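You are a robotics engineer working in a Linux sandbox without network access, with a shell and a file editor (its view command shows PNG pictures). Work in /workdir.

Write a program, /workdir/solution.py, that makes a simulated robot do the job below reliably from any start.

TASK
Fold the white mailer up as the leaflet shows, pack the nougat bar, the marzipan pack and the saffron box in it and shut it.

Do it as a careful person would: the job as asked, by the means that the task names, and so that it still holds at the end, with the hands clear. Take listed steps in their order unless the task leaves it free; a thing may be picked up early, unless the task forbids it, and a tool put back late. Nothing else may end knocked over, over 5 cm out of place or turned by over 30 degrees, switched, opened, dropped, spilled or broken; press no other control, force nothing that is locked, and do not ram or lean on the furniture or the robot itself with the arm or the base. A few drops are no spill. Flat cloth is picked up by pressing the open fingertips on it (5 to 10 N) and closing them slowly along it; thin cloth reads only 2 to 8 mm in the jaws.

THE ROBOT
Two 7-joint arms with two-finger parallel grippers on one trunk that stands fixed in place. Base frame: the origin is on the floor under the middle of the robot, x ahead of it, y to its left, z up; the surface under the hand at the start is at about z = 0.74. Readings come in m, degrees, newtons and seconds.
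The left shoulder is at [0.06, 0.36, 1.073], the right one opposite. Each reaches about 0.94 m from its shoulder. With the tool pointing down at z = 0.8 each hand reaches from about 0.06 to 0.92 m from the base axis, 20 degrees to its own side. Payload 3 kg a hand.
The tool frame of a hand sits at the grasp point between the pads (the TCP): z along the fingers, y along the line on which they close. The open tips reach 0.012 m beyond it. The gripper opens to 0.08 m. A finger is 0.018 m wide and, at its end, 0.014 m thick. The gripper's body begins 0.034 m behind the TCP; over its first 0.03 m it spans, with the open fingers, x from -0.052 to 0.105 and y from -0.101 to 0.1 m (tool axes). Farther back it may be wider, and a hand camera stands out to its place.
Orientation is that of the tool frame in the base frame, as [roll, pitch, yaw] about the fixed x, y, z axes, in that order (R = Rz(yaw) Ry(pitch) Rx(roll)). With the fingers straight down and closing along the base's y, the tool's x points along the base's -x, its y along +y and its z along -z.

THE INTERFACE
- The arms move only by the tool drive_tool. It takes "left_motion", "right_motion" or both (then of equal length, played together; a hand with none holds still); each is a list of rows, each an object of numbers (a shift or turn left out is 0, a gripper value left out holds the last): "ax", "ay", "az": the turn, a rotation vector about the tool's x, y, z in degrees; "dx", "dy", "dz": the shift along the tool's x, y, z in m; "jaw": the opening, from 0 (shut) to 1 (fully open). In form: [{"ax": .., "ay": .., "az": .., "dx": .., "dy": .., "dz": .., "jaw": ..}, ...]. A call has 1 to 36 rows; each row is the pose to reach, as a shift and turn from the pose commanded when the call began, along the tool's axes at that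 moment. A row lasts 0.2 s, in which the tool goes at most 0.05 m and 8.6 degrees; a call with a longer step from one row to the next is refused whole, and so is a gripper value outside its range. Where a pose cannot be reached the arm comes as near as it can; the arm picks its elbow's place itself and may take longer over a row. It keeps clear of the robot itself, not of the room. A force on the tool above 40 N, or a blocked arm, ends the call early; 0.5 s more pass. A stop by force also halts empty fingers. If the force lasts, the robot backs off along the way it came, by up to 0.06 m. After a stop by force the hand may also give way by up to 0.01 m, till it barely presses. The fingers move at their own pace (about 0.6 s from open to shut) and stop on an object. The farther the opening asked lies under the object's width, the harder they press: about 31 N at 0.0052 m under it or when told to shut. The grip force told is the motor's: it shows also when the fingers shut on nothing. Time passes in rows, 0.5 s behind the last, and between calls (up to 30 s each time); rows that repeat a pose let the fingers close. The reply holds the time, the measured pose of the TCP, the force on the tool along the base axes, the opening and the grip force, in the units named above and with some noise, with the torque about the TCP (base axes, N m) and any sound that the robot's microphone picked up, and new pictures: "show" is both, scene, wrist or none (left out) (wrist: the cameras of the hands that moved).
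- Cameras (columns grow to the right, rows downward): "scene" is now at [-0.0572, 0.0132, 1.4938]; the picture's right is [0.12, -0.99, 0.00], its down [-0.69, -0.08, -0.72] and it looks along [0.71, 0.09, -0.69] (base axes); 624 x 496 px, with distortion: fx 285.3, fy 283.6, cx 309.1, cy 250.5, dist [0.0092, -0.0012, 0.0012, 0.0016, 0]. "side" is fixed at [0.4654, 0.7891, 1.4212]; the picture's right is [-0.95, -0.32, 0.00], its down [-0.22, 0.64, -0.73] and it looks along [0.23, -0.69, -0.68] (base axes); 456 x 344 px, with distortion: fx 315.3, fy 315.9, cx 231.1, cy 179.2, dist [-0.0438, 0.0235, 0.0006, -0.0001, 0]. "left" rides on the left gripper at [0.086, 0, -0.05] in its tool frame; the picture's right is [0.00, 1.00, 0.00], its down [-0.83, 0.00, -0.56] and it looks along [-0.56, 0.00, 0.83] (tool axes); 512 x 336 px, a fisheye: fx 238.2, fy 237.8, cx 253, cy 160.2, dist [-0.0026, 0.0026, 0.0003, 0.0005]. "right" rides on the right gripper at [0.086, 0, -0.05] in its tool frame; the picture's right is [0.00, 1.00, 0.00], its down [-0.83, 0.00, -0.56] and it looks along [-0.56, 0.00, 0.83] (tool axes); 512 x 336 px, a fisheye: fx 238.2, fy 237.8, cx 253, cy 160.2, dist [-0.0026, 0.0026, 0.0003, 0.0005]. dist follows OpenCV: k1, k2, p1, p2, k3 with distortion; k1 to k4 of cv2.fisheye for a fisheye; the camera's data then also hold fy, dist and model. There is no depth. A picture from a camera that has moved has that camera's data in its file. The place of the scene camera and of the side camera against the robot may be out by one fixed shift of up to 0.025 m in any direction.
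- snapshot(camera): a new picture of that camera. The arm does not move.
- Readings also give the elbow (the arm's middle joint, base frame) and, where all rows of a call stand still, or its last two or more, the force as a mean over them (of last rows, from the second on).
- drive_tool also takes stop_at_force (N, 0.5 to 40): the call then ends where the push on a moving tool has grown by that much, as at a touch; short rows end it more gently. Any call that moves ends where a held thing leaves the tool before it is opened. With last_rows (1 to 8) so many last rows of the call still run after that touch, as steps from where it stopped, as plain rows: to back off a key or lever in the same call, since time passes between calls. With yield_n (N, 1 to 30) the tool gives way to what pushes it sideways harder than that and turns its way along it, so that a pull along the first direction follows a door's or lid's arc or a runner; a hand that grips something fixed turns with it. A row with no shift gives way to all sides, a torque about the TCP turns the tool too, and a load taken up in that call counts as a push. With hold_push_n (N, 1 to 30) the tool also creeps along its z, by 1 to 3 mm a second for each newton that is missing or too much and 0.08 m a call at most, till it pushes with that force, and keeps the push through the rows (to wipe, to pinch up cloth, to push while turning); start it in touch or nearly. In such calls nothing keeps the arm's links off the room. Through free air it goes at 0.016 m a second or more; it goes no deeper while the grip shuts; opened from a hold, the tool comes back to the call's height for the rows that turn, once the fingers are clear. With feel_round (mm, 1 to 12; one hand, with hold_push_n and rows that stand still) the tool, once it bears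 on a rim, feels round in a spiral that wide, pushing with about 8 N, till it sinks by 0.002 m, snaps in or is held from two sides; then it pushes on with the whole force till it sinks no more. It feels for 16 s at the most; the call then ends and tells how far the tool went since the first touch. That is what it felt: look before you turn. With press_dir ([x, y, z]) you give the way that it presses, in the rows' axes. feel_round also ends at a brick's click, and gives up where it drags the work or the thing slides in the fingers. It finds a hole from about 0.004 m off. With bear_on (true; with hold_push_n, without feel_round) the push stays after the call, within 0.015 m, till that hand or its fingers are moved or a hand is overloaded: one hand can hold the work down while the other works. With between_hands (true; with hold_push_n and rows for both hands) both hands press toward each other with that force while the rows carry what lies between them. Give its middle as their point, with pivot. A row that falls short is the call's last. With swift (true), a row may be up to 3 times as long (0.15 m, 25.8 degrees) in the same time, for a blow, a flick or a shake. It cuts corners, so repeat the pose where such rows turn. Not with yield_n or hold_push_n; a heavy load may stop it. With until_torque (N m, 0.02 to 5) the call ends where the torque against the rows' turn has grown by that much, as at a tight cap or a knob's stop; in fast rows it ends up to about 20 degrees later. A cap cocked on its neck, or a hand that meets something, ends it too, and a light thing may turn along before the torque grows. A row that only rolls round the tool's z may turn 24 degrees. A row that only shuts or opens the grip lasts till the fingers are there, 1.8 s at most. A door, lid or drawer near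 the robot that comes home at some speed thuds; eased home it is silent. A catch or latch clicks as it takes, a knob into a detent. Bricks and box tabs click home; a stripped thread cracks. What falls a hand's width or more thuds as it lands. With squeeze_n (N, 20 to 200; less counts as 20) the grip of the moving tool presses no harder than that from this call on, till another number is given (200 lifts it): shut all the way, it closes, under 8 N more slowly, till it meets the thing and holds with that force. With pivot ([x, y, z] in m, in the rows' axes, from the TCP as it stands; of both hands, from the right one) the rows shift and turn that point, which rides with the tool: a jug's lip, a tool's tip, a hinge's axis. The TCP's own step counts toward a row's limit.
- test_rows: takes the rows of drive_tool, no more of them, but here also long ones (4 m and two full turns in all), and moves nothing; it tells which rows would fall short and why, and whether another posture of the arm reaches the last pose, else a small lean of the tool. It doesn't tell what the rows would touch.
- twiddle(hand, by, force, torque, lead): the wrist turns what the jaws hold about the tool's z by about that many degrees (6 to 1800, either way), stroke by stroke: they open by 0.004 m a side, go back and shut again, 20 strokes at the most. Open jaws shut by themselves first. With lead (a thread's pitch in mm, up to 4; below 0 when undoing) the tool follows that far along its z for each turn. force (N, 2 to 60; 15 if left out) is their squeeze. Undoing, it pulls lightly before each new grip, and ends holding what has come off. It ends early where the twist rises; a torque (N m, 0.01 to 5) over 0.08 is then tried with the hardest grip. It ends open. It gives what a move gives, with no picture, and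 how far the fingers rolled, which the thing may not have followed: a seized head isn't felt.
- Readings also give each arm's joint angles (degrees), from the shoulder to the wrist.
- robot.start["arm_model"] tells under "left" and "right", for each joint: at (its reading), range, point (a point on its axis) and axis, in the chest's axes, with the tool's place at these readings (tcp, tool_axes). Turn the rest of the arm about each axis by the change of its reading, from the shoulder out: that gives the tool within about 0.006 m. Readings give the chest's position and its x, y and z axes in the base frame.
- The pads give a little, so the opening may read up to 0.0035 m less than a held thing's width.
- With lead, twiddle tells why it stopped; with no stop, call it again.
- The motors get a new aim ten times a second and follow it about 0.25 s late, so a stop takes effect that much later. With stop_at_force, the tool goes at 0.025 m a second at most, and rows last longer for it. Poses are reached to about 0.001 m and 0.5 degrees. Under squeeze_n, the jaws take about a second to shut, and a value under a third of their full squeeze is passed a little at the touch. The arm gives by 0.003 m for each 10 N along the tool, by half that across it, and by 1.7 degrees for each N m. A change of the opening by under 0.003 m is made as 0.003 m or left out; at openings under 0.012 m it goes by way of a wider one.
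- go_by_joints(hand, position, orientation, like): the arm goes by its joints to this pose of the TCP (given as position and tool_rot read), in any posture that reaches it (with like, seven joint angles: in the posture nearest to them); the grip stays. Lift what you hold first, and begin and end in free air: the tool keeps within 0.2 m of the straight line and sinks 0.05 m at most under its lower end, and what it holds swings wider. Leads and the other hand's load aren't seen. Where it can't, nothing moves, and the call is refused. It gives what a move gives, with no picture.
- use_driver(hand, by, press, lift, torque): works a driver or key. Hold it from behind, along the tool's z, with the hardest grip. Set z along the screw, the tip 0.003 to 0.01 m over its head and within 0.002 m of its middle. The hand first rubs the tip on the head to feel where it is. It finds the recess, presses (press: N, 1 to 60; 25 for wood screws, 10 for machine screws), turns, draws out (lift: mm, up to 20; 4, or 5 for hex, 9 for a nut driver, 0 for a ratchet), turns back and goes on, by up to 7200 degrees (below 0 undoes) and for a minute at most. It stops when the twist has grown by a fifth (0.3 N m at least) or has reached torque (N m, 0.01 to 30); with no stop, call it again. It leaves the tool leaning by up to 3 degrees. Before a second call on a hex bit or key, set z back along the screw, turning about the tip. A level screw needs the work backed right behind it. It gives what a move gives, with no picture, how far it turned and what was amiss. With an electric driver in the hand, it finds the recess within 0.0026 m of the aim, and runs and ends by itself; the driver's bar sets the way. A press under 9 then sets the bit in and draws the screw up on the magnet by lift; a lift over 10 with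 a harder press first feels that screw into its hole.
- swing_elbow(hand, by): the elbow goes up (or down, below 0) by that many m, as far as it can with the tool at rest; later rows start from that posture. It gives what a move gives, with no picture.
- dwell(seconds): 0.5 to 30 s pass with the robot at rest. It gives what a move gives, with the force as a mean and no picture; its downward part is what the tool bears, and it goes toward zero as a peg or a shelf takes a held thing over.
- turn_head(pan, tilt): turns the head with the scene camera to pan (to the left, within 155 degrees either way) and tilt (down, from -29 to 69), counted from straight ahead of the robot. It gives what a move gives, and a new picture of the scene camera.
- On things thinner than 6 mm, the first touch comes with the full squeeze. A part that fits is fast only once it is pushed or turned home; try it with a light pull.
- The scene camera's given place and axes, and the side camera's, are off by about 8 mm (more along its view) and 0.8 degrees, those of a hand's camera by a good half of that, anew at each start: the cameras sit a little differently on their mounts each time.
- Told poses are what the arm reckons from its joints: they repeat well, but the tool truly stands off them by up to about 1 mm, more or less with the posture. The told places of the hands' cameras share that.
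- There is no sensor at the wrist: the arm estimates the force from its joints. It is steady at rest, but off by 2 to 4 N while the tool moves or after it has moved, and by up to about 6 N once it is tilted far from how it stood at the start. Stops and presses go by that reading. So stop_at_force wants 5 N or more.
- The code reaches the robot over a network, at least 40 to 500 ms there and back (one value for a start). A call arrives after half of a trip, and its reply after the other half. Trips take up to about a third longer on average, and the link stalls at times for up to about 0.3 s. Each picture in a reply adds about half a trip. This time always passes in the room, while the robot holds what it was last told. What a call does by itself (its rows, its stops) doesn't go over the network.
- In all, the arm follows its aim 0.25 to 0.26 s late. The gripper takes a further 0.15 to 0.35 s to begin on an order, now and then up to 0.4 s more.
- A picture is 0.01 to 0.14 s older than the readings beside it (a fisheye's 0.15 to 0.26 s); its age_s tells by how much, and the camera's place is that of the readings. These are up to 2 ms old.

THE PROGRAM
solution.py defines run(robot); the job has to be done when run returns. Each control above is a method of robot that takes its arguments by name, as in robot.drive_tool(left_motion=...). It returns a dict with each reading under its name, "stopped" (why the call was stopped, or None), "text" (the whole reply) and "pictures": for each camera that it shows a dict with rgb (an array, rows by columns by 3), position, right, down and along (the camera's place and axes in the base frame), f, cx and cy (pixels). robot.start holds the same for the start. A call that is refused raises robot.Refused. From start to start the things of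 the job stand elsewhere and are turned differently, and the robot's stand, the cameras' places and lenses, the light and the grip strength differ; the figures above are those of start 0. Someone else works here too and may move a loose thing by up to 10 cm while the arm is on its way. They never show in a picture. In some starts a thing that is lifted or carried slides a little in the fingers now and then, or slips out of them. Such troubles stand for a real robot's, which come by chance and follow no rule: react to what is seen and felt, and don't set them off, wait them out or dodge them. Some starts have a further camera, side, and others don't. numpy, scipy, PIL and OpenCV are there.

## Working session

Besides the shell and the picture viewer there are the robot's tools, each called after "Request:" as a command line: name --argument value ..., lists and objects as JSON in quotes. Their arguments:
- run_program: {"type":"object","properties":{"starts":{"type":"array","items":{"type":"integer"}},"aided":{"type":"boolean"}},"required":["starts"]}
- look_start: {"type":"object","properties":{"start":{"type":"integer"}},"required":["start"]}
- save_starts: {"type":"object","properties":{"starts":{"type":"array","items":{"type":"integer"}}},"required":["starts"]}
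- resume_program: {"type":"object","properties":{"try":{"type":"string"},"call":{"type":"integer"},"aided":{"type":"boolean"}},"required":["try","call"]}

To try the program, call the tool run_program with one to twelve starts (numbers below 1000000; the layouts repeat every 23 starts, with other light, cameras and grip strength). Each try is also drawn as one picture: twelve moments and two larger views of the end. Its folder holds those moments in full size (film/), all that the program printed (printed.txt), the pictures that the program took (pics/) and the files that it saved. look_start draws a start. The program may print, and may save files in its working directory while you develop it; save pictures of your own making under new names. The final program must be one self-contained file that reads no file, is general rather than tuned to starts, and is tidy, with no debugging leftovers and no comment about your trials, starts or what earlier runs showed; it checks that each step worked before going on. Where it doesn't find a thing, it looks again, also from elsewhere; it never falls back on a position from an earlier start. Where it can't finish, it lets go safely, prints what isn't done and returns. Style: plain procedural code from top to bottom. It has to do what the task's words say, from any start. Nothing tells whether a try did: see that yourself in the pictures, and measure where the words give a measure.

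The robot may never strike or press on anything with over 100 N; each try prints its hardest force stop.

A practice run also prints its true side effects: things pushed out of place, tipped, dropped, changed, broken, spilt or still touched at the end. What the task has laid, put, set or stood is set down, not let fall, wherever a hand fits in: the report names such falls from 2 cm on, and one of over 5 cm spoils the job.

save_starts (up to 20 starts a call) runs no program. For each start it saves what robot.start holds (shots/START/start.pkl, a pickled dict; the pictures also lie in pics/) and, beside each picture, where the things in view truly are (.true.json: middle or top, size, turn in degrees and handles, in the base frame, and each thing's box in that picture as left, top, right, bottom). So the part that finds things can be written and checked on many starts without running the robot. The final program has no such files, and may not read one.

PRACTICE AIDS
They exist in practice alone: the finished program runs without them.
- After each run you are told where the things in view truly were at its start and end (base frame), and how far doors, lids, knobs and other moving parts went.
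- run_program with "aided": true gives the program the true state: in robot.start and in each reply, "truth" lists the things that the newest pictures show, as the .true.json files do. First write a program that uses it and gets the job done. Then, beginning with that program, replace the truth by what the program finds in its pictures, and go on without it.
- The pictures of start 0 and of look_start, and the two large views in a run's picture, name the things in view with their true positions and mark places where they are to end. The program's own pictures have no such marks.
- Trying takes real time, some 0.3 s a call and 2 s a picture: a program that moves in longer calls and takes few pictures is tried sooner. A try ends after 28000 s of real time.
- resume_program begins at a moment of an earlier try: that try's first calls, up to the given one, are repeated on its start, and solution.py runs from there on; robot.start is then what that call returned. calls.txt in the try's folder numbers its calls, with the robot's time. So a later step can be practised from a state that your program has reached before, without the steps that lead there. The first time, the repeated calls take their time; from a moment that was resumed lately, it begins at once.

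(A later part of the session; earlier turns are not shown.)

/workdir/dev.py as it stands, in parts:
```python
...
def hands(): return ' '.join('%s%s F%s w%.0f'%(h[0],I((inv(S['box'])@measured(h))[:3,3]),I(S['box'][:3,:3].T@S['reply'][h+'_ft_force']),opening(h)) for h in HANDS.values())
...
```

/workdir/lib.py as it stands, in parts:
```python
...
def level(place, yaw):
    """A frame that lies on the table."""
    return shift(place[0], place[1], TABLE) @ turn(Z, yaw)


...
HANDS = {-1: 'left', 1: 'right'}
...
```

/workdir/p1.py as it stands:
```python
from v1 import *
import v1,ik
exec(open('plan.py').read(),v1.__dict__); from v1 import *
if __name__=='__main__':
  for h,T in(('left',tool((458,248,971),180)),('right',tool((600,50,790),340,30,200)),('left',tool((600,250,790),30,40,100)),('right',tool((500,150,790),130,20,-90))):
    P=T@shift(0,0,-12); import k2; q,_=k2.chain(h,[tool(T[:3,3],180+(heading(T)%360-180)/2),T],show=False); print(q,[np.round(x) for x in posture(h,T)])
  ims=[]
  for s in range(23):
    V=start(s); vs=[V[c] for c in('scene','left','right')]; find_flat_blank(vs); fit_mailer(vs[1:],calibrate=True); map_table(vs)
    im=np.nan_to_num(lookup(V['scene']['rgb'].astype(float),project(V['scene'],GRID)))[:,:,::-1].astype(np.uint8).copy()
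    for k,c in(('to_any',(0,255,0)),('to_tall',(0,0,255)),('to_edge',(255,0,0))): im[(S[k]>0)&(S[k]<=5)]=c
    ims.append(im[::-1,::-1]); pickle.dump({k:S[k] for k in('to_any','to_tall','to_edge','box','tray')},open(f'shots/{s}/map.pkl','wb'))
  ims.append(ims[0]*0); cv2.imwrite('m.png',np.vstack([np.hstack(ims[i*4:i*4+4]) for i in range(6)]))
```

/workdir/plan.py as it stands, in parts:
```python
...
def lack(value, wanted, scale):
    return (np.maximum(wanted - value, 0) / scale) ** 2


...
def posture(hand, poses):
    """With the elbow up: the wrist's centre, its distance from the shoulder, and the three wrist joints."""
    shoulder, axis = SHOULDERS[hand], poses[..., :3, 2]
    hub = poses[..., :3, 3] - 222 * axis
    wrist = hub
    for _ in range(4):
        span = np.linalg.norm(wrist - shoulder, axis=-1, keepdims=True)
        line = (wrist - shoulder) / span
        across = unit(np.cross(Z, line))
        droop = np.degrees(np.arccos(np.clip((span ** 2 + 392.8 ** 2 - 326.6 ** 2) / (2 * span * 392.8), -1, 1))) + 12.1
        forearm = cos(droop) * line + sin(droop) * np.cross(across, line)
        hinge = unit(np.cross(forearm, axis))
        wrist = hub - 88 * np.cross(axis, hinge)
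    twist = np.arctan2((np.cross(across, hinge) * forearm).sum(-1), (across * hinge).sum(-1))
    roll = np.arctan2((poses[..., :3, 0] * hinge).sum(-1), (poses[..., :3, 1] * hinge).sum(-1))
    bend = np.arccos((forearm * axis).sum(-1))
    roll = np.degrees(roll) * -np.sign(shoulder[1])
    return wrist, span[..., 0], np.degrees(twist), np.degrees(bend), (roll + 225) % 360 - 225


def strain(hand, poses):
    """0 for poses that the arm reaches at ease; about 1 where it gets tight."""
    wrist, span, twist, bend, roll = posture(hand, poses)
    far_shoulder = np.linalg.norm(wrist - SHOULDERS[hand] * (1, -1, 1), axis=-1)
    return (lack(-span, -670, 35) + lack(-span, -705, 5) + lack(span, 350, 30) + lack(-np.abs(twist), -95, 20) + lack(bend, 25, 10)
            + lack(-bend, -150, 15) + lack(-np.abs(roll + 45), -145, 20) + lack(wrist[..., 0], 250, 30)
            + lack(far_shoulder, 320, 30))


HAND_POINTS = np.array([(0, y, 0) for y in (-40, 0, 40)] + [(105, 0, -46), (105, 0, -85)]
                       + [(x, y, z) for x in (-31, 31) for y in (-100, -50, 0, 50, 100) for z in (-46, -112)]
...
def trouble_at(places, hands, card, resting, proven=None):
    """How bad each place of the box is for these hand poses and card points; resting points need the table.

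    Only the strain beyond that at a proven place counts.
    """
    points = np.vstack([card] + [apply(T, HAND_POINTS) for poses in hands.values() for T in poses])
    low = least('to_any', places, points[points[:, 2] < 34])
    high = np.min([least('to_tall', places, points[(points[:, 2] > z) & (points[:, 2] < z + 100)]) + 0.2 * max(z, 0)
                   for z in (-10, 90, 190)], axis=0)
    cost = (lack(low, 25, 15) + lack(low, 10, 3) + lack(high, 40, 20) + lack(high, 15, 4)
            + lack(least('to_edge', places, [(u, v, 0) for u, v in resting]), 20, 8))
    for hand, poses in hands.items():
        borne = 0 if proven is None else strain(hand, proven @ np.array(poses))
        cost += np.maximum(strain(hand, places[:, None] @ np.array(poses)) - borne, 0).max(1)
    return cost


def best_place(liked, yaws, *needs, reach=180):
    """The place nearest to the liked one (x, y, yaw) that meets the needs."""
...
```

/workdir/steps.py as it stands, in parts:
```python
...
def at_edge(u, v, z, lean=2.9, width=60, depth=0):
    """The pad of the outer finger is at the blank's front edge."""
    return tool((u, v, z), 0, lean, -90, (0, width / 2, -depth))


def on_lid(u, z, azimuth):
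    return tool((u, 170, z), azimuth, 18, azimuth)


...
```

```bash
cd /workdir; cat col.py; cat k3.py; cat ik.py | head -80; ls runs | tail -5; cat runs/085*/log.txt
```

```text
import numpy as np,cv2
exec(open('lib.py').read()); exec(open('steps.py').read())
np.set_printoptions(precision=1,suppress=True,linewidth=200,legacy="1.25")
PTS={}
for n,(_,_,_,o) in PANELS.items():
    o=np.array(o,np.float32); g=np.mgrid[o[:,0].min():o[:,0].max():4,o[:,1].min():o[:,1].max():4].reshape(2,-1).T
    g=[p for p in g if cv2.pointPolygonTest(o,tuple(map(float,p)),False)>0]
    for a,b in zip(o,np.roll(o,-1,0)): g+=list(np.linspace(a,b,int(np.linalg.norm(a-b)/2)+2))
    PTS[n]=np.c_[np.array(g),np.full(len(g),1.5)]
def parts(w):
    P={'body':[(-31,31,-101,101,-112,-46)],'block':[(-52,-31,-35,35,-102,-60)],'cam':[(31,105,-22,22,-85,-46)],'wrist':[(-44,44,-44,44,-260,-112)],'tip':[],'finger':[]}
    for s in(-1,1):
        for k,(x,a,b,z0,z1) in(('tip',(9,0,14,-18,0)),('finger',(10,2,16,-25,-18)),('finger',(10.5,8,28,-46,-25))):
            y=sorted((s*(w/2+a),s*(w/2+b))); P[k].append((-x,x,y[0],y[1],z0,z1))
    return P
def dist(p,b):
    b=np.array(b).reshape(3,2); q=np.abs(p-b.mean(1))-(b[:,1]-b[:,0])/2
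    return (np.linalg.norm(np.maximum(q,0),axis=1)+np.minimum(q.max(1),0)).min()
def angs(**k):
    A={n:0. for n in CREASES}
    for n in CREASES:
        a={'front':'FW','back':'BW','lid':'L','flap':'TF'}[n] if isinstance(n,str) else 'lr'[n[1]>0]+''.join(w[0] for w in n[0].split()).upper()
        A[n]=k.get(a,0.)
    return A
def gap(T,w,A,names=None,which=None,floor=np.eye(4)):
    F=panel_frames(floor,A); out=[]
    for n in names or PANELS:
        p=apply(inv(T)@F[n],PTS[n])
        for k,bs in parts(w).items():
            if which is None or k in which: out.append((round(min(dist(p,b) for b in bs)-1.5,1),k,n))
    return sorted(out,key=lambda t:t[0])
def low(T,w):
    return min((round(apply(T,[(x,y,z) for x in b[:2] for y in b[2:4] for z in b[4:]])[:,2].min(),1),k) for k,bs in parts(w).items() for b in bs)
def fine(Ts,step=3):
    o=[Ts[0]]
    for a,b in zip(Ts,Ts[1:]):
        n=int(max(np.linalg.norm(a[:3,3]-b[:3,3])/step,np.linalg.norm(rotvec(inv(a)@b))/3))+1; o+=[between(a,b,(i+1)/n) for i in range(n)]
    return o
def pushed(Ts,w,A,name,sign=1):
    """angles that a panel takes as the hand passes through Ts"""
    A=dict(A); out=[]; A0=A[name]
    for a,b in zip(Ts,Ts[1:]):
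        for T in fine([a,b]):
            A[name]=sign*max(sign*A[name]-3,sign*A0)
            while gap(T,w,A,[name])[0][0]<0 and abs(A[name])<200: A[name]+=sign
        out.append(A[name])
    return np.array(out)
def show(Ts,w,As,skip=()):
    for T,A in zip(Ts,As): print(T[:3,3],low(T,w),[g for g in gap(T,w,A) if g[2] not in skip][:3])
from col import *
import k2,ik
S['box']=np.eye(4); A=angs(FW=89,BW=89,L=44,TF=52,lFE=90,lBE=90,lO=90,lT=90,lI=90,rFE=90,rBE=90,rO=90,rT=90,rI=90,lW=88,rW=88)
def cloud(T,w):
    return np.vstack([apply(T,np.mgrid[b[0]:b[1]:5j,b[2]:b[3]:12j,b[4]:b[5]:7j].reshape(3,-1).T) for bs in parts(w).values() for b in bs])
def apart(T1,w1,T2,w2):
    p=apply(inv(T2),cloud(T1,w1)); return min(dist(p,b) for bs in parts(w2).values() for b in bs)
def on_flap(flap, lid=45,u=5,start=45):
    front = apply(crease('back', 89) @ crease('lid', start) @ crease('flap', flap), (u, 270, 0))
    return turn(X, lid - start, (0, 56.5, 68.5)) @ tool(front + 23 * Y, 0)
def on_lid(lid,u=5):
    return tool(apply(crease('back', 89) @ crease('lid', lid), (u, 199, 0)) - 30 * Y, 0)
if __name__=='__main__':
  for u in(5,20,30):
    R=[(on_flap(f,l,u),46) for l,f in((45,66),(45,80),(45,95),(45,116),(55,116),(64,116))]+[(on_lid(65,u),60),(on_lid(85,u),60)]
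    for uu,az,lean in((-53,132,42),(-65,132,42),(-65,132,47),(-65,145,47)):
        T=tool((uu,72.5,52),az,lean,az)
        print(u,uu,az,lean,low(T,0),gap(T,0,A)[:2],[round(apart(T,0,*r)) for r in R],[round(np.linalg.norm(apply(T,(0,0,-222))-apply(r[0],(0,0,-222)))) for r in R],round(k2.wr('left',level((570,100),-90)@T)))
import pickle,numpy as np
from scipy.spatial.transform import Rotation as Rot
from scipy.optimize import least_squares
ST=pickle.load(open('/workdir/shots/2/start.pkl','rb')); M=ST['arm_model']; C=np.array([0,0,1.073])
def rod(a,t):
    K=np.array([[0,-a[2],a[1]],[a[2],0,-a[0]],[-a[1],a[0],0]]); return np.eye(3)+np.sin(t)*K+(1-np.cos(t))*K@K
def fk(h,q,pts=False):
    m=M[h]; R=np.eye(3); t=np.zeros(3); P=[];A=[]
    for i in range(7):
        p=np.array(m['point'][i]); a=np.array(m['axis'][i]); a=a/np.linalg.norm(a)
        P.append(R@p+t+C); A.append(R@a)
        r=rod(a,np.radians(q[i]-m['at'][i])); t=t+R@(p-r@p); R=R@r
    out=R@np.array(m['tcp'])+t+C, R@np.array(m['tool_axes']).T
    return out+(np.array(P),np.array(A)) if pts else out
def ik(h,pose,q0,n=60):
    lo,hi=np.array(M[h]['range']).T; q=np.array(q0,float); mid=(lo+hi)/2; half=(hi-lo)/2
    for it in range(n):
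        p,R,P,A=fk(h,q,True)
        e=np.r_[pose[0]-p,0.2*Rot.from_matrix(pose[1]@R.T).as_rotvec()]
        J=np.vstack([np.cross(A,p-P).T,0.2*A.T])
        x=(q-mid)/half; g=-0.5*x**9; g[2]-=0.1*x[2]
        Ji=J.T@np.linalg.inv(J@J.T+1e-4*np.eye(6))
        d=Ji@e+((np.eye(7)-Ji@J)@g if it<n-8 else 0)
        d*=min(1,0.3/np.abs(d).max()); q=np.clip(q+np.degrees(d),lo,hi)
    return q,np.linalg.norm(e)*1000
def chain(h,poses,q0=None,show=True):
    from base import lerp,nsteps
    q=np.array(q0 if q0 is not None else M[h]['at'],float); a=fk(h,q); worst=0
    for b in poses:
        n=nsteps(a,b,0.08,15)
        for i in range(n): q,e=ik(h,lerp(a,b,(i+1)/n),q,20 if i<n-1 else 40)
        a=b; worst=max(worst,e)
        if show: print(h,np.round(q).astype(int),'err %.1f'%e,'elbow',np.round(fk(h,q,True)[2][3],2),'wrist',np.round(fk(h,q,True)[2][4],2))
    return q,worst
082_start4
083_start18
083_start25
084_start2
085_start25
9 survey [590 194] -89 err [-0.1 -0.6] -0.0 [ 1.2  0.8  0.7  0.3 -0.1  0.3] [ 3.1  0.3  1.6 -0.4 -0.  -0.2]
9 plan (0, 70, 140)
13 take_blank ok 318/330 was [ 0 -1] -0 err [ 0.5 -1. ] -0.1    
16   . l[ 40 171  40] F[3 0 2] w0 r[  70 -103   13] F[0 1 0] w60 box [0 1 0] [0 0 0] | 
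19   . l[ 39 171  12] F[2 1 0] w0 r[ 70 -91   2] F[ 0 -1  3] w60 box [-1  2  0] [0 0 0] | 
22   . l[ 40 172   6] F[ 0 -5 17] w0 r[ 70 -92   2] F[0 1 2] w60 box [0 3 0] [0 0 0] | 
25   . l[ 40 172   6] F[ 1 -1 16] w0 r[ 70 -90   2] F[ 2 -7  8] w60 box [0 3 0] [0 0 0] | 
26 TROUBLE in take_blank right hand out of reach, approached as far as the arm can: row 34 (row 34: the arm would meet the other arm; short by 0.005 m and 0.0 degrees)
29 end l[ 40 174   6] F[ 2  3 16] w0 r[ 69 -62  95] F[ 2 -9  3] w61 box [-1 11 27] [-26   0   0] | FW=11 BW=25 L=2
```

```bash
cd /workdir; cat v1.py p2.py p3.py mont.py; ls runs/085*; tail -5 runs/085*/moves.txt
```

```text
import pickle,time,sys
from lay import layout
exec(open('lib.py').read()); exec(open('see.py').read())
np.set_printoptions(precision=1,suppress=True,linewidth=200)
def start(s):
    st=pickle.load(open(f'shots/{s}/start.pkl','rb')); S.update(reply=st,wood={},mounts={},angles={n:0. for n in CREASES})
    return {c:picture(c,d) for c,d in st['pictures'].items()}
def draw(v,sc=1.5,B=None,A=None):
    im=cv2.resize(v['rgb'][:,:,::-1],None,fx=sc,fy=sc,interpolation=cv2.INTER_CUBIC); im[cv2.resize(np.isnan(v['card']).astype(np.uint8),im.shape[1::-1])>0]//=2
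    F=stacked_frames(S['box'] if B is None else B,A or S['angles']); ch,face,n,found,clear=edge_steps(v,F,3); p=project(v,on_edges(F,ch,face))
    for a,b,c in zip(p,found,clear): cv2.circle(im,tuple(((a+.5)*sc-.5).round().astype(int).tolist()),1,(0,255,0) if c and np.linalg.norm(a-b)<2 else (0,0,255),-1)
    return im
if __name__=='__main__':
  ims=[]
  for s in range(23):
    t=time.time(); V=start(s); m=layout(s)['white mailer']; T=level(np.array(m['centre'])*1000,m['yaw'])
    sc=find_flat_blank([V[c] for c in('scene','left','right')]); D=inv(T)@S['box']; t1=time.time()-t
    q=fit_mailer([V['left'],V['right']],calibrate=True); E=inv(T)@S['box']
    print(s,'%.2f'%sc,D[:2,3],'%.0f'%heading(D),'| %.2f'%q,E[:3,3],'%.1f'%heading(E),'t %.1f %.1f'%(t1,time.time()-t-t1))
    if s in(3,10,14): ims.append(np.hstack([draw(V['left']),draw(V['right'])]))
  cv2.imwrite('m.png',np.vstack(ims))
from p1 import *
import v1
for f in('steps.py','close.py'): exec(open(f).read(),v1.__dict__)
from v1 import *
old=v1.best_place; LOG=[]
def bp(liked,yaws,*needs,**k):
    T=old(liked,yaws,*needs,**k); LOG.append((T,needs,liked)); return T
v1.best_place=bp
def why(T,hands,card,resting):
    P=T[None]; pts=np.vstack([card]+[apply(H,HAND_POINTS) for ps in hands.values() for H in ps]); o=[]
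    for n,v,w in(('any',least('to_any',P,pts[pts[:,2]<36])[0],20),('tall',least('to_tall',P,pts[pts[:,2]<290])[0],32),('edge',least('to_edge',P,[(u,v,0) for u,v in resting])[0],12)):
        if v<w: o.append('%s%.0f'%(n,v))
    for h,ps in hands.items():
        s=strain(h,T@np.array(ps)); k=s.argmax()
        if s[k]>0.6:
            w,sp,tw,be,ro=posture(h,T@ps[k]); o.append('%s%d:%.1f(sp%.0f tw%.0f be%.0f ro%.0f x%.0f f%.0f)'%(h[0],k,s[k],sp,tw,be,ro,w[0],np.linalg.norm(w-SHOULDERS[h]*(1,-1,1))))
    return ' '.join(o)
HALF=dict.fromkeys(CREASES,0)|dict(front=88,back=89,lid=-55,flap=52)|{(n,-1):90 for n in('front ear','back ear','outer','top','inner')}
FULL=HALF|{(n,1):90 for n in('front ear','back ear','outer','top','inner')}
def plans():
    LOG.clear(); first_place(); second_place(); third_place(); S['angles']=HALF; fourth_place(); S['angles']=FULL; last_place(); return list(LOG)
if __name__=='__main__':
  S.update(pickle.load(open('shots/18/map.pkl','rb'))); t=time.time()
  for T,needs,liked in plans():
    print(liked,'nominal:',why(level(liked,liked[2]),*needs),'| chosen',T[:2,3],round(heading(T)),why(T,*needs))
  print(time.time()-t)
from p2 import *
import p2,os
def show(ss,cols=6):
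  ims=[]
  for s in ss:
    S.update(pickle.load(open(f'shots/{s}/map.pkl','rb'))); sc=plan_scoop(); L=plans()
    print(s,sc,' | '.join('%.0f %.0f %.0f %s'%(*T[:2,3],heading(T),re.sub(r'[lr]\d:\S+ \S+ \S+ \S+ \S+ \S+','',why(T,*n)).strip()+(' c%.0f'%c if (c:=trouble_at(T[None],*n,level(l,l[2]))[0])>1 else '')) for T,n,l in L))
    row=[]
    for T,n,l in [(S['box'],({},shape({}),[]),0)]+L:
        im=np.full(GRID.shape[:2]+(3,),200,np.uint8); im[S['to_edge']<0]=90; im[S['to_any']<0]=(0,160,0); im[S['to_tall']<0]=(0,0,160)
        for pts,c in [(n[1],(255,255,255))]+[(apply(H,HAND_POINTS),(255,0,0) if h=='left' else (0,140,255)) for h,ps in n[0].items() for H in ps]:
            i,j=np.clip(((apply(T,pts)-GRID[0,0])/CELL).round().astype(int)[:,:2],0,(199,329)).T; im[i,j]=c
        row.append(im[160:10:-1,300:60:-1])
    ims.append(np.hstack(row))
  cv2.imwrite('m.png',np.vstack(ims[:8]))
if __name__=='__main__': show([int(a) for a in sys.argv[1:]] or [14,8,10,3,21,22,12,15]+[0,1,2,4,5,6,7,9,11,13,16,17,18,19,20])
import sys,cv2,numpy as np
# mont.py out cols scale rot files...
out,cols,sc,rot=sys.argv[1],int(sys.argv[2]),float(sys.argv[3]),int(sys.argv[4])
ims=[]
for f in sys.argv[5:]:
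    i=cv2.imread(f)
    if rot and ('left' in f.split('/')[-1] or 'right' in f.split('/')[-1]): i=i[::-1,::-1]
    i=cv2.resize(i,None,fx=sc,fy=sc,interpolation=cv2.INTER_CUBIC if sc>1 else cv2.INTER_AREA)
    cv2.putText(i,f.split('/')[-1][:-4],(4,14),0,0.5,(0,255,255),1)
    ims.append(i)
h=max(i.shape[0] for i in ims); w=max(i.shape[1] for i in ims)
rows=(len(ims)+cols-1)//cols
M=np.zeros((rows*h,cols*w,3),np.uint8)
for k,i in enumerate(ims): M[k//cols*h:k//cols*h+i.shape[0],k%cols*w:k%cols*w+i.shape[1]]=i
cv2.imwrite(out,M)
calls.txt
film
film.png
log.txt
look_01_survey.pkl
look_02_take_blank.pkl
mark_take_blank.pkl
moves.txt
pics
printed.txt
solution.py
14 scoop/take_blank l[ 40 171  40] F[3 0 2] w0 r[  70 -103   13] F[0 1 0] w60 [  16   59   -6   67   24   64 -128] [ 43  43   6 105 -12  31 -34] 
17 scoop/take_blank l[ 39 171  12] F[2 1 0] w0 r[ 70 -91   2] F[ 0 -1  3] w60 [  16   62   -5   65   24   62 -129] [ 42  45   6 102 -12  31 -35] 
20 bear_on/scoop l[ 40 172   6] F[ 0 -5 17] w0 r[ 70 -92   2] F[0 1 2] w60 [  15   63   -5   65   23   62 -129] [ 42  45   6 103 -12  31 -35] 
23 scoop/take_blank l[ 40 172   6] F[ 1 -1 16] w0 r[ 70 -90   2] F[ 2 -7  8] w60 [  15   63   -5   65   23   62 -129] [ 42  46   6 102 -11  32 -36] 
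26 scoop/take_blank l[ 40 174   6] F[ 2  3 16] w0 r[ 69 -62  95] F[ 2 -9  3] w61 [  15   64   -5   64   23   62 -129] [ 39  38   8 100 -10  42 -39] 
```

```bash
cd /workdir; cat runs/084*/printed.txt | cut -c1-600 | head -30; tail -20 runs/084*/solution.py | cut -c1-200; grep -n "def scoop" -A45 steps082.py
```

```text
    grasp = tool((thing['centre'][0] * 1000, thing['centre'][1] * 1000, thing['centre'][2] * 1000 - 1.5), azimuth)
    width = thing['size'][1] * 1000
    swing('right', shift(0, 0, 110) @ grasp, jaw={'right': width + 18})
    move({'right': shift(0, 0, 20) @ grasp})
    move({'right': grasp}, step=6)
    grip('right', 0, squeeze_n=20)
    move({'right': shift(0, 0, 95) @ grasp}, step=20, watch=True)
    goal = S['box'] @ shift(u, v, z) @ turn(X, tilt) @ tool((0, 0, 0), camera)
    swing('right', shift(0, 0, 75) @ goal, step=25, twist=6, watch=True)
    move({'right': goal}, step=8)
    grip('right', width + 8)
    move({'right': shift(0, 0, 110) @ goal}); st('out', 'right scene')
    print(apply(inv(S['box']), np.array(S['things'][name]['centre']) * 1000), S['things'][name]['yaw'])
def run(robot):
    import time
    begin(robot)
    for goal in ((600,300,800),(600,100,800),(250,300,950),(150,0,900),(450,240,1000)):
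        t=time.time(); P=[tool((560,-100,950),180),tool(goal,200),tool((500,-200,900),100)]
        r=robot.test_rows(right_motion=[row(S['right'],T,40) for T in P])
        print(time.time()-t,{k:v for k,v in r.items() if k not in('pictures',)})
16:def scoop(side):
17-    hand, holder, box = HANDS[side], HANDS[-side], S['box']
18-    u, camera = 40 * side, 90 - 90 * side
19-
20-    def edge(v, z, lean=2.9, width=60, depth=0):
21-        return S['box'] @ tool((u, v, z), camera, lean, -90, (0, side * width / 2, -depth))
22-
23-    def lid(z, aside=0):
24-        return S['box'] @ tool((u - side * aside, 170, z), 90 + 90 * side, 30, 90 + 90 * side)
25-
26-    def arc(angle, push=7.5):
27-        r = 180 - push - 2 * (angle / 37) ** 2
28-        return edge(56.5 - r * cos(angle), r * sin(angle))
29-
30-    swing(holder, lid(150, 80), jaw={holder: 0})
31-    swing(hand, edge(-133, 120), jaw={hand: 60})
32-    S['box'] = flat(truth(hand)[0])
33-    move({hand: edge(-133, 10), holder: lid(40)})
34-    move({hand: edge(-133, -0.3)}, step=4)
35-    move({hand: edge(-121.5, -0.3)}, step=3)
36-    move({holder: lid(14)})
37-    move({holder: lid(0.5), hand: edge(-121.5, -2.5)}, step=3)
38-    move({hand: edge(-116, -2.5)}, step=1.5)
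39-    move({hand: [arc(a) for a in np.r_[np.arange(-0.3, 10, 0.7), np.arange(11, 39, 1.3)]]})
40-    move({hand: [arc(38, -12), edge(-150, 90)]})
41-    move({hand: edge(-135, 40, 30, 80)}, jaw={hand: 80})
42-    move({hand: edge(-135, 9.5, 30, 80)}, step=10)
43-    move({hand: edge(-106, 9.5, 30, 80)}, stop_at_force=6)
44-    move({hand: edge(-86, 102, 50, 0, 20)}, step=8)
45-    grip(hand, 0, squeeze_n=40)
46-    move({holder: [lid(60), lid(250, 200)]})
47-    held = inv(panel_frames(*truth(hand + ' scene'))['front']) @ measured(hand)
48-    S['pinch'] = tool((held[0, 3], held[1, 3], 1.5), camera, 90, -90)
49-
50-
51-def raise_front(hand):
52-    move({hand: wall_hold(55, lift=15)}, step=15)
53-    move({hand: wall_hold(55, lift=-1)}, step=5)
54-    move({hand: [wall_hold(a, lift=-1) for a in range(60, 91, 5)]})
55-
56-
57-def fold_front(hand):
58-    move({hand: [wall_hold(a, lift=-1) for a in list(range(95, 126, 5)) + list(range(120, 84, -5))]})
59-
60-
61-def press_front():
```

```bash
cd /workdir; ls runs/084*; cat runs/084*/printed.txt | cut -c1-900; cat runs/084*/calls.txt | cut -c1-300 | head; cat k2.py | head -40
```

```text
calls.txt
film
film.png
log.txt
pics
printed.txt
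solution.py
1 0.1 s test_rows
2 0.1 s test_rows
3 0.2 s test_rows
4 0.2 s test_rows
5 0.2 s test_rows
import numpy as np, ik
exec(open('lib.py').read())
def wr(h,T):
    n=-T[:3,2]; r=T[:3,3]+222*n-np.array([60,360 if h=='left' else -360,1073]); a=r@n
    return np.hypot(a,np.sqrt(r@r-a*a)-88)
def chain(h,Ts,q=None,show=True):
    q=np.array(q if q is not None else ik.M[h]['at'],float); p,R=ik.fk(h,q); A=np.eye(4); A[:3,:3]=R; A[:3,3]=p*1000; A=A@shift(0,0,12); worst=0
    for T in Ts:
        n=int(max(np.linalg.norm(T[:3,3]-A[:3,3])/80,np.linalg.norm(rotvec(inv(A)@T))/15))+1
        for i in range(n):
            P=between(A,T,(i+1)/n)@shift(0,0,-12); q,e=ik.ik(h,(P[:3,3]/1000,P[:3,:3]),q,20 if i<n-1 else 40)
        A=T; worst=max(worst,e)
        if show: print(h,np.round(q).astype(int),'err %.1f reach %.0f'%(e,wr(h,T)),'wrist',np.round(ik.fk(h,q,True)[2][4],2),'cam az %.0f'%heading(T))
    return q,worst
if __name__=='__main__':
  GA=tool((41,-97,1.5),0,90,-90)
  GB=shift(-105,193,1.5)@tool((0,0,0),-135,90,135); print(np.round(GB,2))
  for yaw in(-45,-20):
    B=level((530,80),yaw); PA=[];PB=[]
    for hh,e,F,b,L in((70,28,54,6,-2),(30,14,60,70,-20),(0,0,60,110,-55),(0,0,60,150,-90),(0,0,60,85,-43)):
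        A={n:0 for n in CREASES}; A.update(front=F,back=b,lid=L); Fr=panel_frames(B@shift(0,0,hh)@turn(X,e,(0,-56.5,1.5)),A)
        PA.append(Fr['front']@GA); PB.append(Fr['wing',-1]@GB)
    chain('right',PA); chain('left',[tool((450,400,1000),90)]+PB)
```

```bash
cd /workdir; cat runs/084*/log.txt | cut -c1-900; grep -h "would meet\|would " runs/*/log.txt runs/*/printed.txt 2>/dev/null | cut -c1-220 | sort | uniq -c | sort -rn | head -20
```

```text
0 0.3791818618774414 {'stopped': None, 'text': 'right hand would fall short: row 2, 3 (row 2: the arm would meet the other arm; short by 0.311 m and 14.0 degrees; another posture of the arm reaches the last pose)', 'right hand would fall short': 'row 2, 3 (row 2: the arm would meet the other arm; short by 0.311 m and 14.0 degrees; another posture of the arm reaches the last pose)'}
0 0.30468225479125977 {'stopped': None, 'text': 'right hand would fall short: row 2, 3 (row 2: the arm would meet the other arm; short by 0.111 m and 9.0 degrees; another posture of the arm reaches the last pose)', 'right hand would fall short': 'row 2, 3 (row 2: the arm would meet the other arm; short by 0.111 m and 9.0 degrees; another posture of the arm reaches the last pose)'}
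0 0.460496187210083 {'stopped': None, 'text': 'right hand would fall short: row 2, 3 (row 2: the arm would meet the other arm; short by 0.341 m and 14.0 degrees; another posture of the arm reaches the last pose)', 'right hand would fall short': 'row 2, 3 (row 2: the arm would meet the other arm; short by 0.341 m and 14.0 degrees; another posture of the arm reaches the last pose)'}
0 0.09865498542785645 {'stopped': None, 'text': 'every row is in reach', 'every row is in reach': ''}
0 0.41101622581481934 {'stopped': None, 'text': 'right hand would fall short: row 2, 3 (row 2: the arm would meet the other arm; short by 0.211 m and 12.0 degrees; another posture of the arm reaches the last pose)', 'right hand would fall short': 'row 2, 3 (row 2: the arm would meet the other arm; short by 0.211 m and 12.0 degrees; another posture of the arm reaches the last pose)'}
      2    ! ['right hand out of reach, approached as far as the arm can: row 2 (row 2: the arm would meet the other arm; short by 0.006 m and 0.0 degrees)'] 
      1 <run_path>.Trouble: right hand out of reach, approached as far as the arm can: row 6 (row 6: the arm would meet the other arm; short by 0.009 m and 3.0 degrees)
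      1 <run_path>.Trouble: right hand out of reach, approached as far as the arm can: row 5 (row 5: the arm would meet the other arm; short by 0.004 m and 0.0 degrees)
      1 <run_path>.Trouble: right hand out of reach, approached as far as the arm can: row 32 (row 32: the arm would meet the other arm; short by 0.005 m and 0.0 degrees)
      1 <run_path>.Trouble: right hand out of reach, approached as far as the arm can: row 3 (row 3: the arm would meet the other arm; short by 0.004 m and 0.0 degrees)
      1 <run_path>.Trouble: right hand out of reach, approached as far as the arm can: row 17 (row 17: the arm would meet the other arm; short by 0.008 m and 0.0 degrees)
      1 26 TROUBLE in take_blank right hand out of reach, approached as far as the arm can: row 34 (row 34: the arm would meet the other arm; short by 0.005 m and 0.0 degrees)
      1 0 0.460496187210083 {'stopped': None, 'text': 'right hand would fall short: row 2, 3 (row 2: the arm would meet the other arm; short by 0.341 m and 14.0 degrees; another posture of the arm reaches the last pose)', 'right
      1 0 0.41101622581481934 {'stopped': None, 'text': 'right hand would fall short: row 2, 3 (row 2: the arm would meet the other arm; short by 0.211 m and 12.0 degrees; another posture of the arm reaches the last pose)', 'rig
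      1 0 0.3791818618774414 {'stopped': None, 'text': 'right hand would fall short: row 2, 3 (row 2: the arm would meet the other arm; short by 0.311 m and 14.0 degrees; another posture of the arm reaches the last pose)', 'righ
      1 0 0.30468225479125977 {'stopped': None, 'text': 'right hand would fall short: row 2, 3 (row 2: the arm would meet the other arm; short by 0.111 m and 9.0 degrees; another posture of the arm reaches the last pose)', 'righ
      1    ! ['right hand out of reach, approached as far as the arm can: row 6 (row 6: the arm would meet the other arm; short by 0.005 m and 0.0 degrees)'] 
      1    ! ['right hand out of reach, approached as far as the arm can: row 5 (row 5: the arm would meet the other arm; short by 0.004 m and 0.0 degrees)'] 
      1    ! ['right hand out of reach, approached as far as the arm can: row 2 (row 2: the arm would meet the other arm; short by 0.005 m and 0.0 degrees)'] 
      1    ! ['right hand out of reach, approached as far as the arm can: row 1 (row 1: the arm would meet the other arm; short by 0.007 m and 0.0 degrees)'] 
      1    ! ["left hand out of reach, approached as far as the arm can: row 5 (row 5: the arm would meet the robot's body; short by 0.008 m and 7.0 degrees)"] 
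```

```bash
cd /workdir; cat > k4.py <<'E'
import numpy as np,ik
exec(open('lib.py').read())
np.set_printoptions(precision=0,suppress=True,linewidth=200)
def links(h,q):
    p,R,P,A=ik.fk(h,np.array(q,float),True); tip=p+0.012*R[:,2]; hub=tip-0.222*R[:,2]
    return dict(up=(P[1],P[3]),fore=(P[3],P[4]),wr=(P[4],hub),hand=(hub,tip-0.11*R[:,2]),bar=(tip-0.08*R[:,2]-0.07*R[:,1],tip-0.08*R[:,2]+0.07*R[:,1]))
def seg(a,b):
    t=np.linspace(0,1,21)[:,None]; A=a[0]+(a[1]-a[0])*t; B=b[0]+(b[1]-b[0])*t
    d=np.linalg.norm(A[:,None]-B,axis=2); i=np.unravel_index(d.argmin(),d.shape); return round(d.min()*1000),i[0]/20,i[1]/20
def table(ql,qr,n=5):
    L,R=links('left',ql),links('right',qr)
    return sorted((seg(L[a],R[b]),a,b) for a in L for b in R)[:n]
if __name__=='__main__':
  ql,qr=[15,64,-5,64,23,62,-129],[39,38,8,100,-10,42,-39]
  for h,q in(('left',ql),('right',qr)): print(ik.fk(h,np.array(q,float),True)[2]*1000)
  for t in table(ql,qr,12): print(t)
E
python3 k4.py
```

```text
[[  60.  360. 1073.]
 [  60.  360. 1073.]
 [ 334.  286. 1212.]
 [ 371.  284. 1138.]
 [ 719.  219.  967.]
 [ 719.  219.  967.]
 [ 785.  192.  849.]]
[[  60. -360. 1073.]
 [  60. -360. 1073.]
 [ 211. -238. 1322.]
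 [ 254. -188. 1272.]
 [ 465.   53. 1044.]
 [ 465.   53. 1044.]
 [ 521.  121.  938.]]
((132, np.float64(0.5), np.float64(0.0)), 'fore', 'hand')
((132, np.float64(0.5), np.float64(1.0)), 'fore', 'wr')
((154, np.float64(0.8), np.float64(0.0)), 'fore', 'bar')
((170, np.float64(0.0), np.float64(0.0)), 'wr', 'bar')
((192, np.float64(0.0), np.float64(0.0)), 'bar', 'bar')
((212, np.float64(0.4), np.float64(1.0)), 'fore', 'fore')
((214, np.float64(0.95), np.float64(0.0)), 'hand', 'bar')
((221, np.float64(0.0), np.float64(0.75)), 'wr', 'hand')
((236, np.float64(1.0), np.float64(0.0)), 'up', 'hand')
((236, np.float64(1.0), np.float64(1.0)), 'up', 'wr')
((237, np.float64(0.0), np.float64(1.0)), 'wr', 'wr')
((258, np.float64(0.0), np.float64(1.0)), 'bar', 'hand')
```

```bash
cd /workdir; python3 - <<'E'
import re
s=open('plan.py').read()
s=s.replace('''    """With the elbow up: the wrist's centre, its distance from the shoulder, and the three wrist joints."""''','''    """With the elbow up: points along the arm, the wrist's distance from the shoulder, and its three joints."""''')
s=s.replace('''    return wrist, span[..., 0], np.degrees(twist)''','''    points = np.stack([wrist, hub, hub + 100 * axis] + [wrist - back * forearm for back in (70, 140, 210)], -2)
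    return points, span[..., 0], np.degrees(twist)''')
s=s.replace('''    wrist, span, twist, bend, roll = posture(hand, poses)
''','''    points, span, twist, bend, roll = posture(hand, poses)
    wrist = points[..., 0, :]
''')
s=s.replace('''HAND_POINTS =''','''def crowding(places, hands):
    """For each place and each pair of a left and a right pose: about 1 where the arms come too near."""
    left, right = [posture(hand, places[:, None] @ np.array(hands[hand]))[0] for hand in HANDS.values()]
    gaps = np.linalg.norm(left[:, :, None, :, None] - right[:, None, :, None], axis=-1)
    return lack(gaps.min((3, 4)), 175, 20)


HAND_POINTS =''')
s=s.replace('''    return cost


def best_place''','''    if len(hands) == 2:
        borne = 0 if proven is None else crowding(proven[None], hands)
        cost += np.maximum(crowding(places, hands) - borne, 0).max((1, 2))
    return cost


def best_place''')
open('plan.py','w').write(s)
s=open('p2.py').read()
s=s.replace("w,sp,tw,be,ro=posture(h,T@ps[k]);","w,sp,tw,be,ro=posture(h,T@ps[k]); w=w[0];")
s=s.replace("    return ' '.join(o)","    if len(hands)==2: c=crowding(P,hands)[0]; o.append('gap%.0f'%(175-20*c.max()**.5))\n    return ' '.join(o)")
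open('p2.py','w').write(s)
E
python3 p2.py; cat > k5.py <<'E'
from p2 import *
for yaw,c in((-89,(590,194)),(-57,(600,150)),(-124,(600,150)),(-10,(600,150)),(40,(600,150))):
  B=level(c,yaw); print(yaw)
  for u in(-70,-40,40,70):
    print(u,[[round(175-20*crowding(B[None],{'left':[on_lid(hu,3,az)],'right':[at_edge(u,-135,9.5,30,80),at_edge(u,-78,104),at_edge(u,-51,138,38,0,20)]}).max()**.5) for az in(90,115,140,180)] for hu in(np.clip(u,-40,40),0)])
E
python3 k5.py
```

```text
(570, 80, -20) nominal: l5:3.3(sp341 tw-131 be46 ro-111 x386 f714) gap175 | chosen [570.  80.] -20 l5:3.3(sp341 tw-131 be46 ro-111 x386 f714) gap175
(530, 110, -65) nominal: any10 l4:2.3(sp346 tw-102 be10 ro-130 x303 f590) gap29 | chosen [566. 158.] -55 l4:2.8(sp366 tw-97 be8 ro-121 x318 f607) gap37
(565, 30, -15) nominal: gap175 | chosen [565.  30.] -15 gap175
(580, 150, 100) nominal: l6:2.5(sp421 tw-47 be28 ro-221 x471 f881) gap175 | chosen [580. 150.] 100 l6:2.5(sp421 tw-47 be28 ro-221 x471 f881) gap175
(570, 100, -90) nominal: l1:2.1(sp416 tw-112 be56 ro-214 x470 f817) r1:5.9(sp470 tw136 be45 ro-216 x473 f655) gap43 | chosen [570. 100.] -90 l1:2.1(sp416 tw-112 be56 ro-214 x470 f817) r1:5.9(sp470 tw136 be45 ro-216 x473 f655) gap43
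2.5207366943359375
-89
-70 [[49, 58, 65, 62], [42, 45, 49, 50]]
-40 [[65, 78, 87, 82], [44, 56, 64, 61]]
40 [[81, 96, 106, 97], [107, 123, 133, 124]]
70 [[109, 125, 134, 124], [135, 151, 161, 152]]
-57
-70 [[160, 165, 157, 128], [140, 146, 140, 110]]
-40 [[175, 175, 175, 151], [159, 166, 158, 131]]
40 [[175, 175, 175, 170], [175, 175, 175, 175]]
70 [[175, 175, 175, 175], [175, 175, 175, 175]]
-124
-70 [[36, 37, 39, 43], [43, 31, 21, 29]]
-40 [[46, 46, 32, 31], [33, 37, 41, 49]]
40 [[39, 24, 7, 34], [26, 27, 34, 44]]
70 [[24, 28, 32, 49], [36, 50, 61, 69]]
-10
-70 [[175, 175, 175, 175], [175, 175, 175, 175]]
-40 [[175, 175, 175, 175], [175, 175, 175, 175]]
40 [[175, 175, 175, 154], [175, 175, 175, 175]]
70 [[175, 175, 175, 170], [175, 175, 175, 175]]
40
-70 [[175, 175, 175, 175], [175, 175, 175, 175]]
-40 [[175, 175, 175, 175], [175, 175, 175, 175]]
40 [[175, 175, 175, 175], [175, 175, 175, 175]]
70 [[175, 175, 175, 175], [175, 175, 175, 175]]
```

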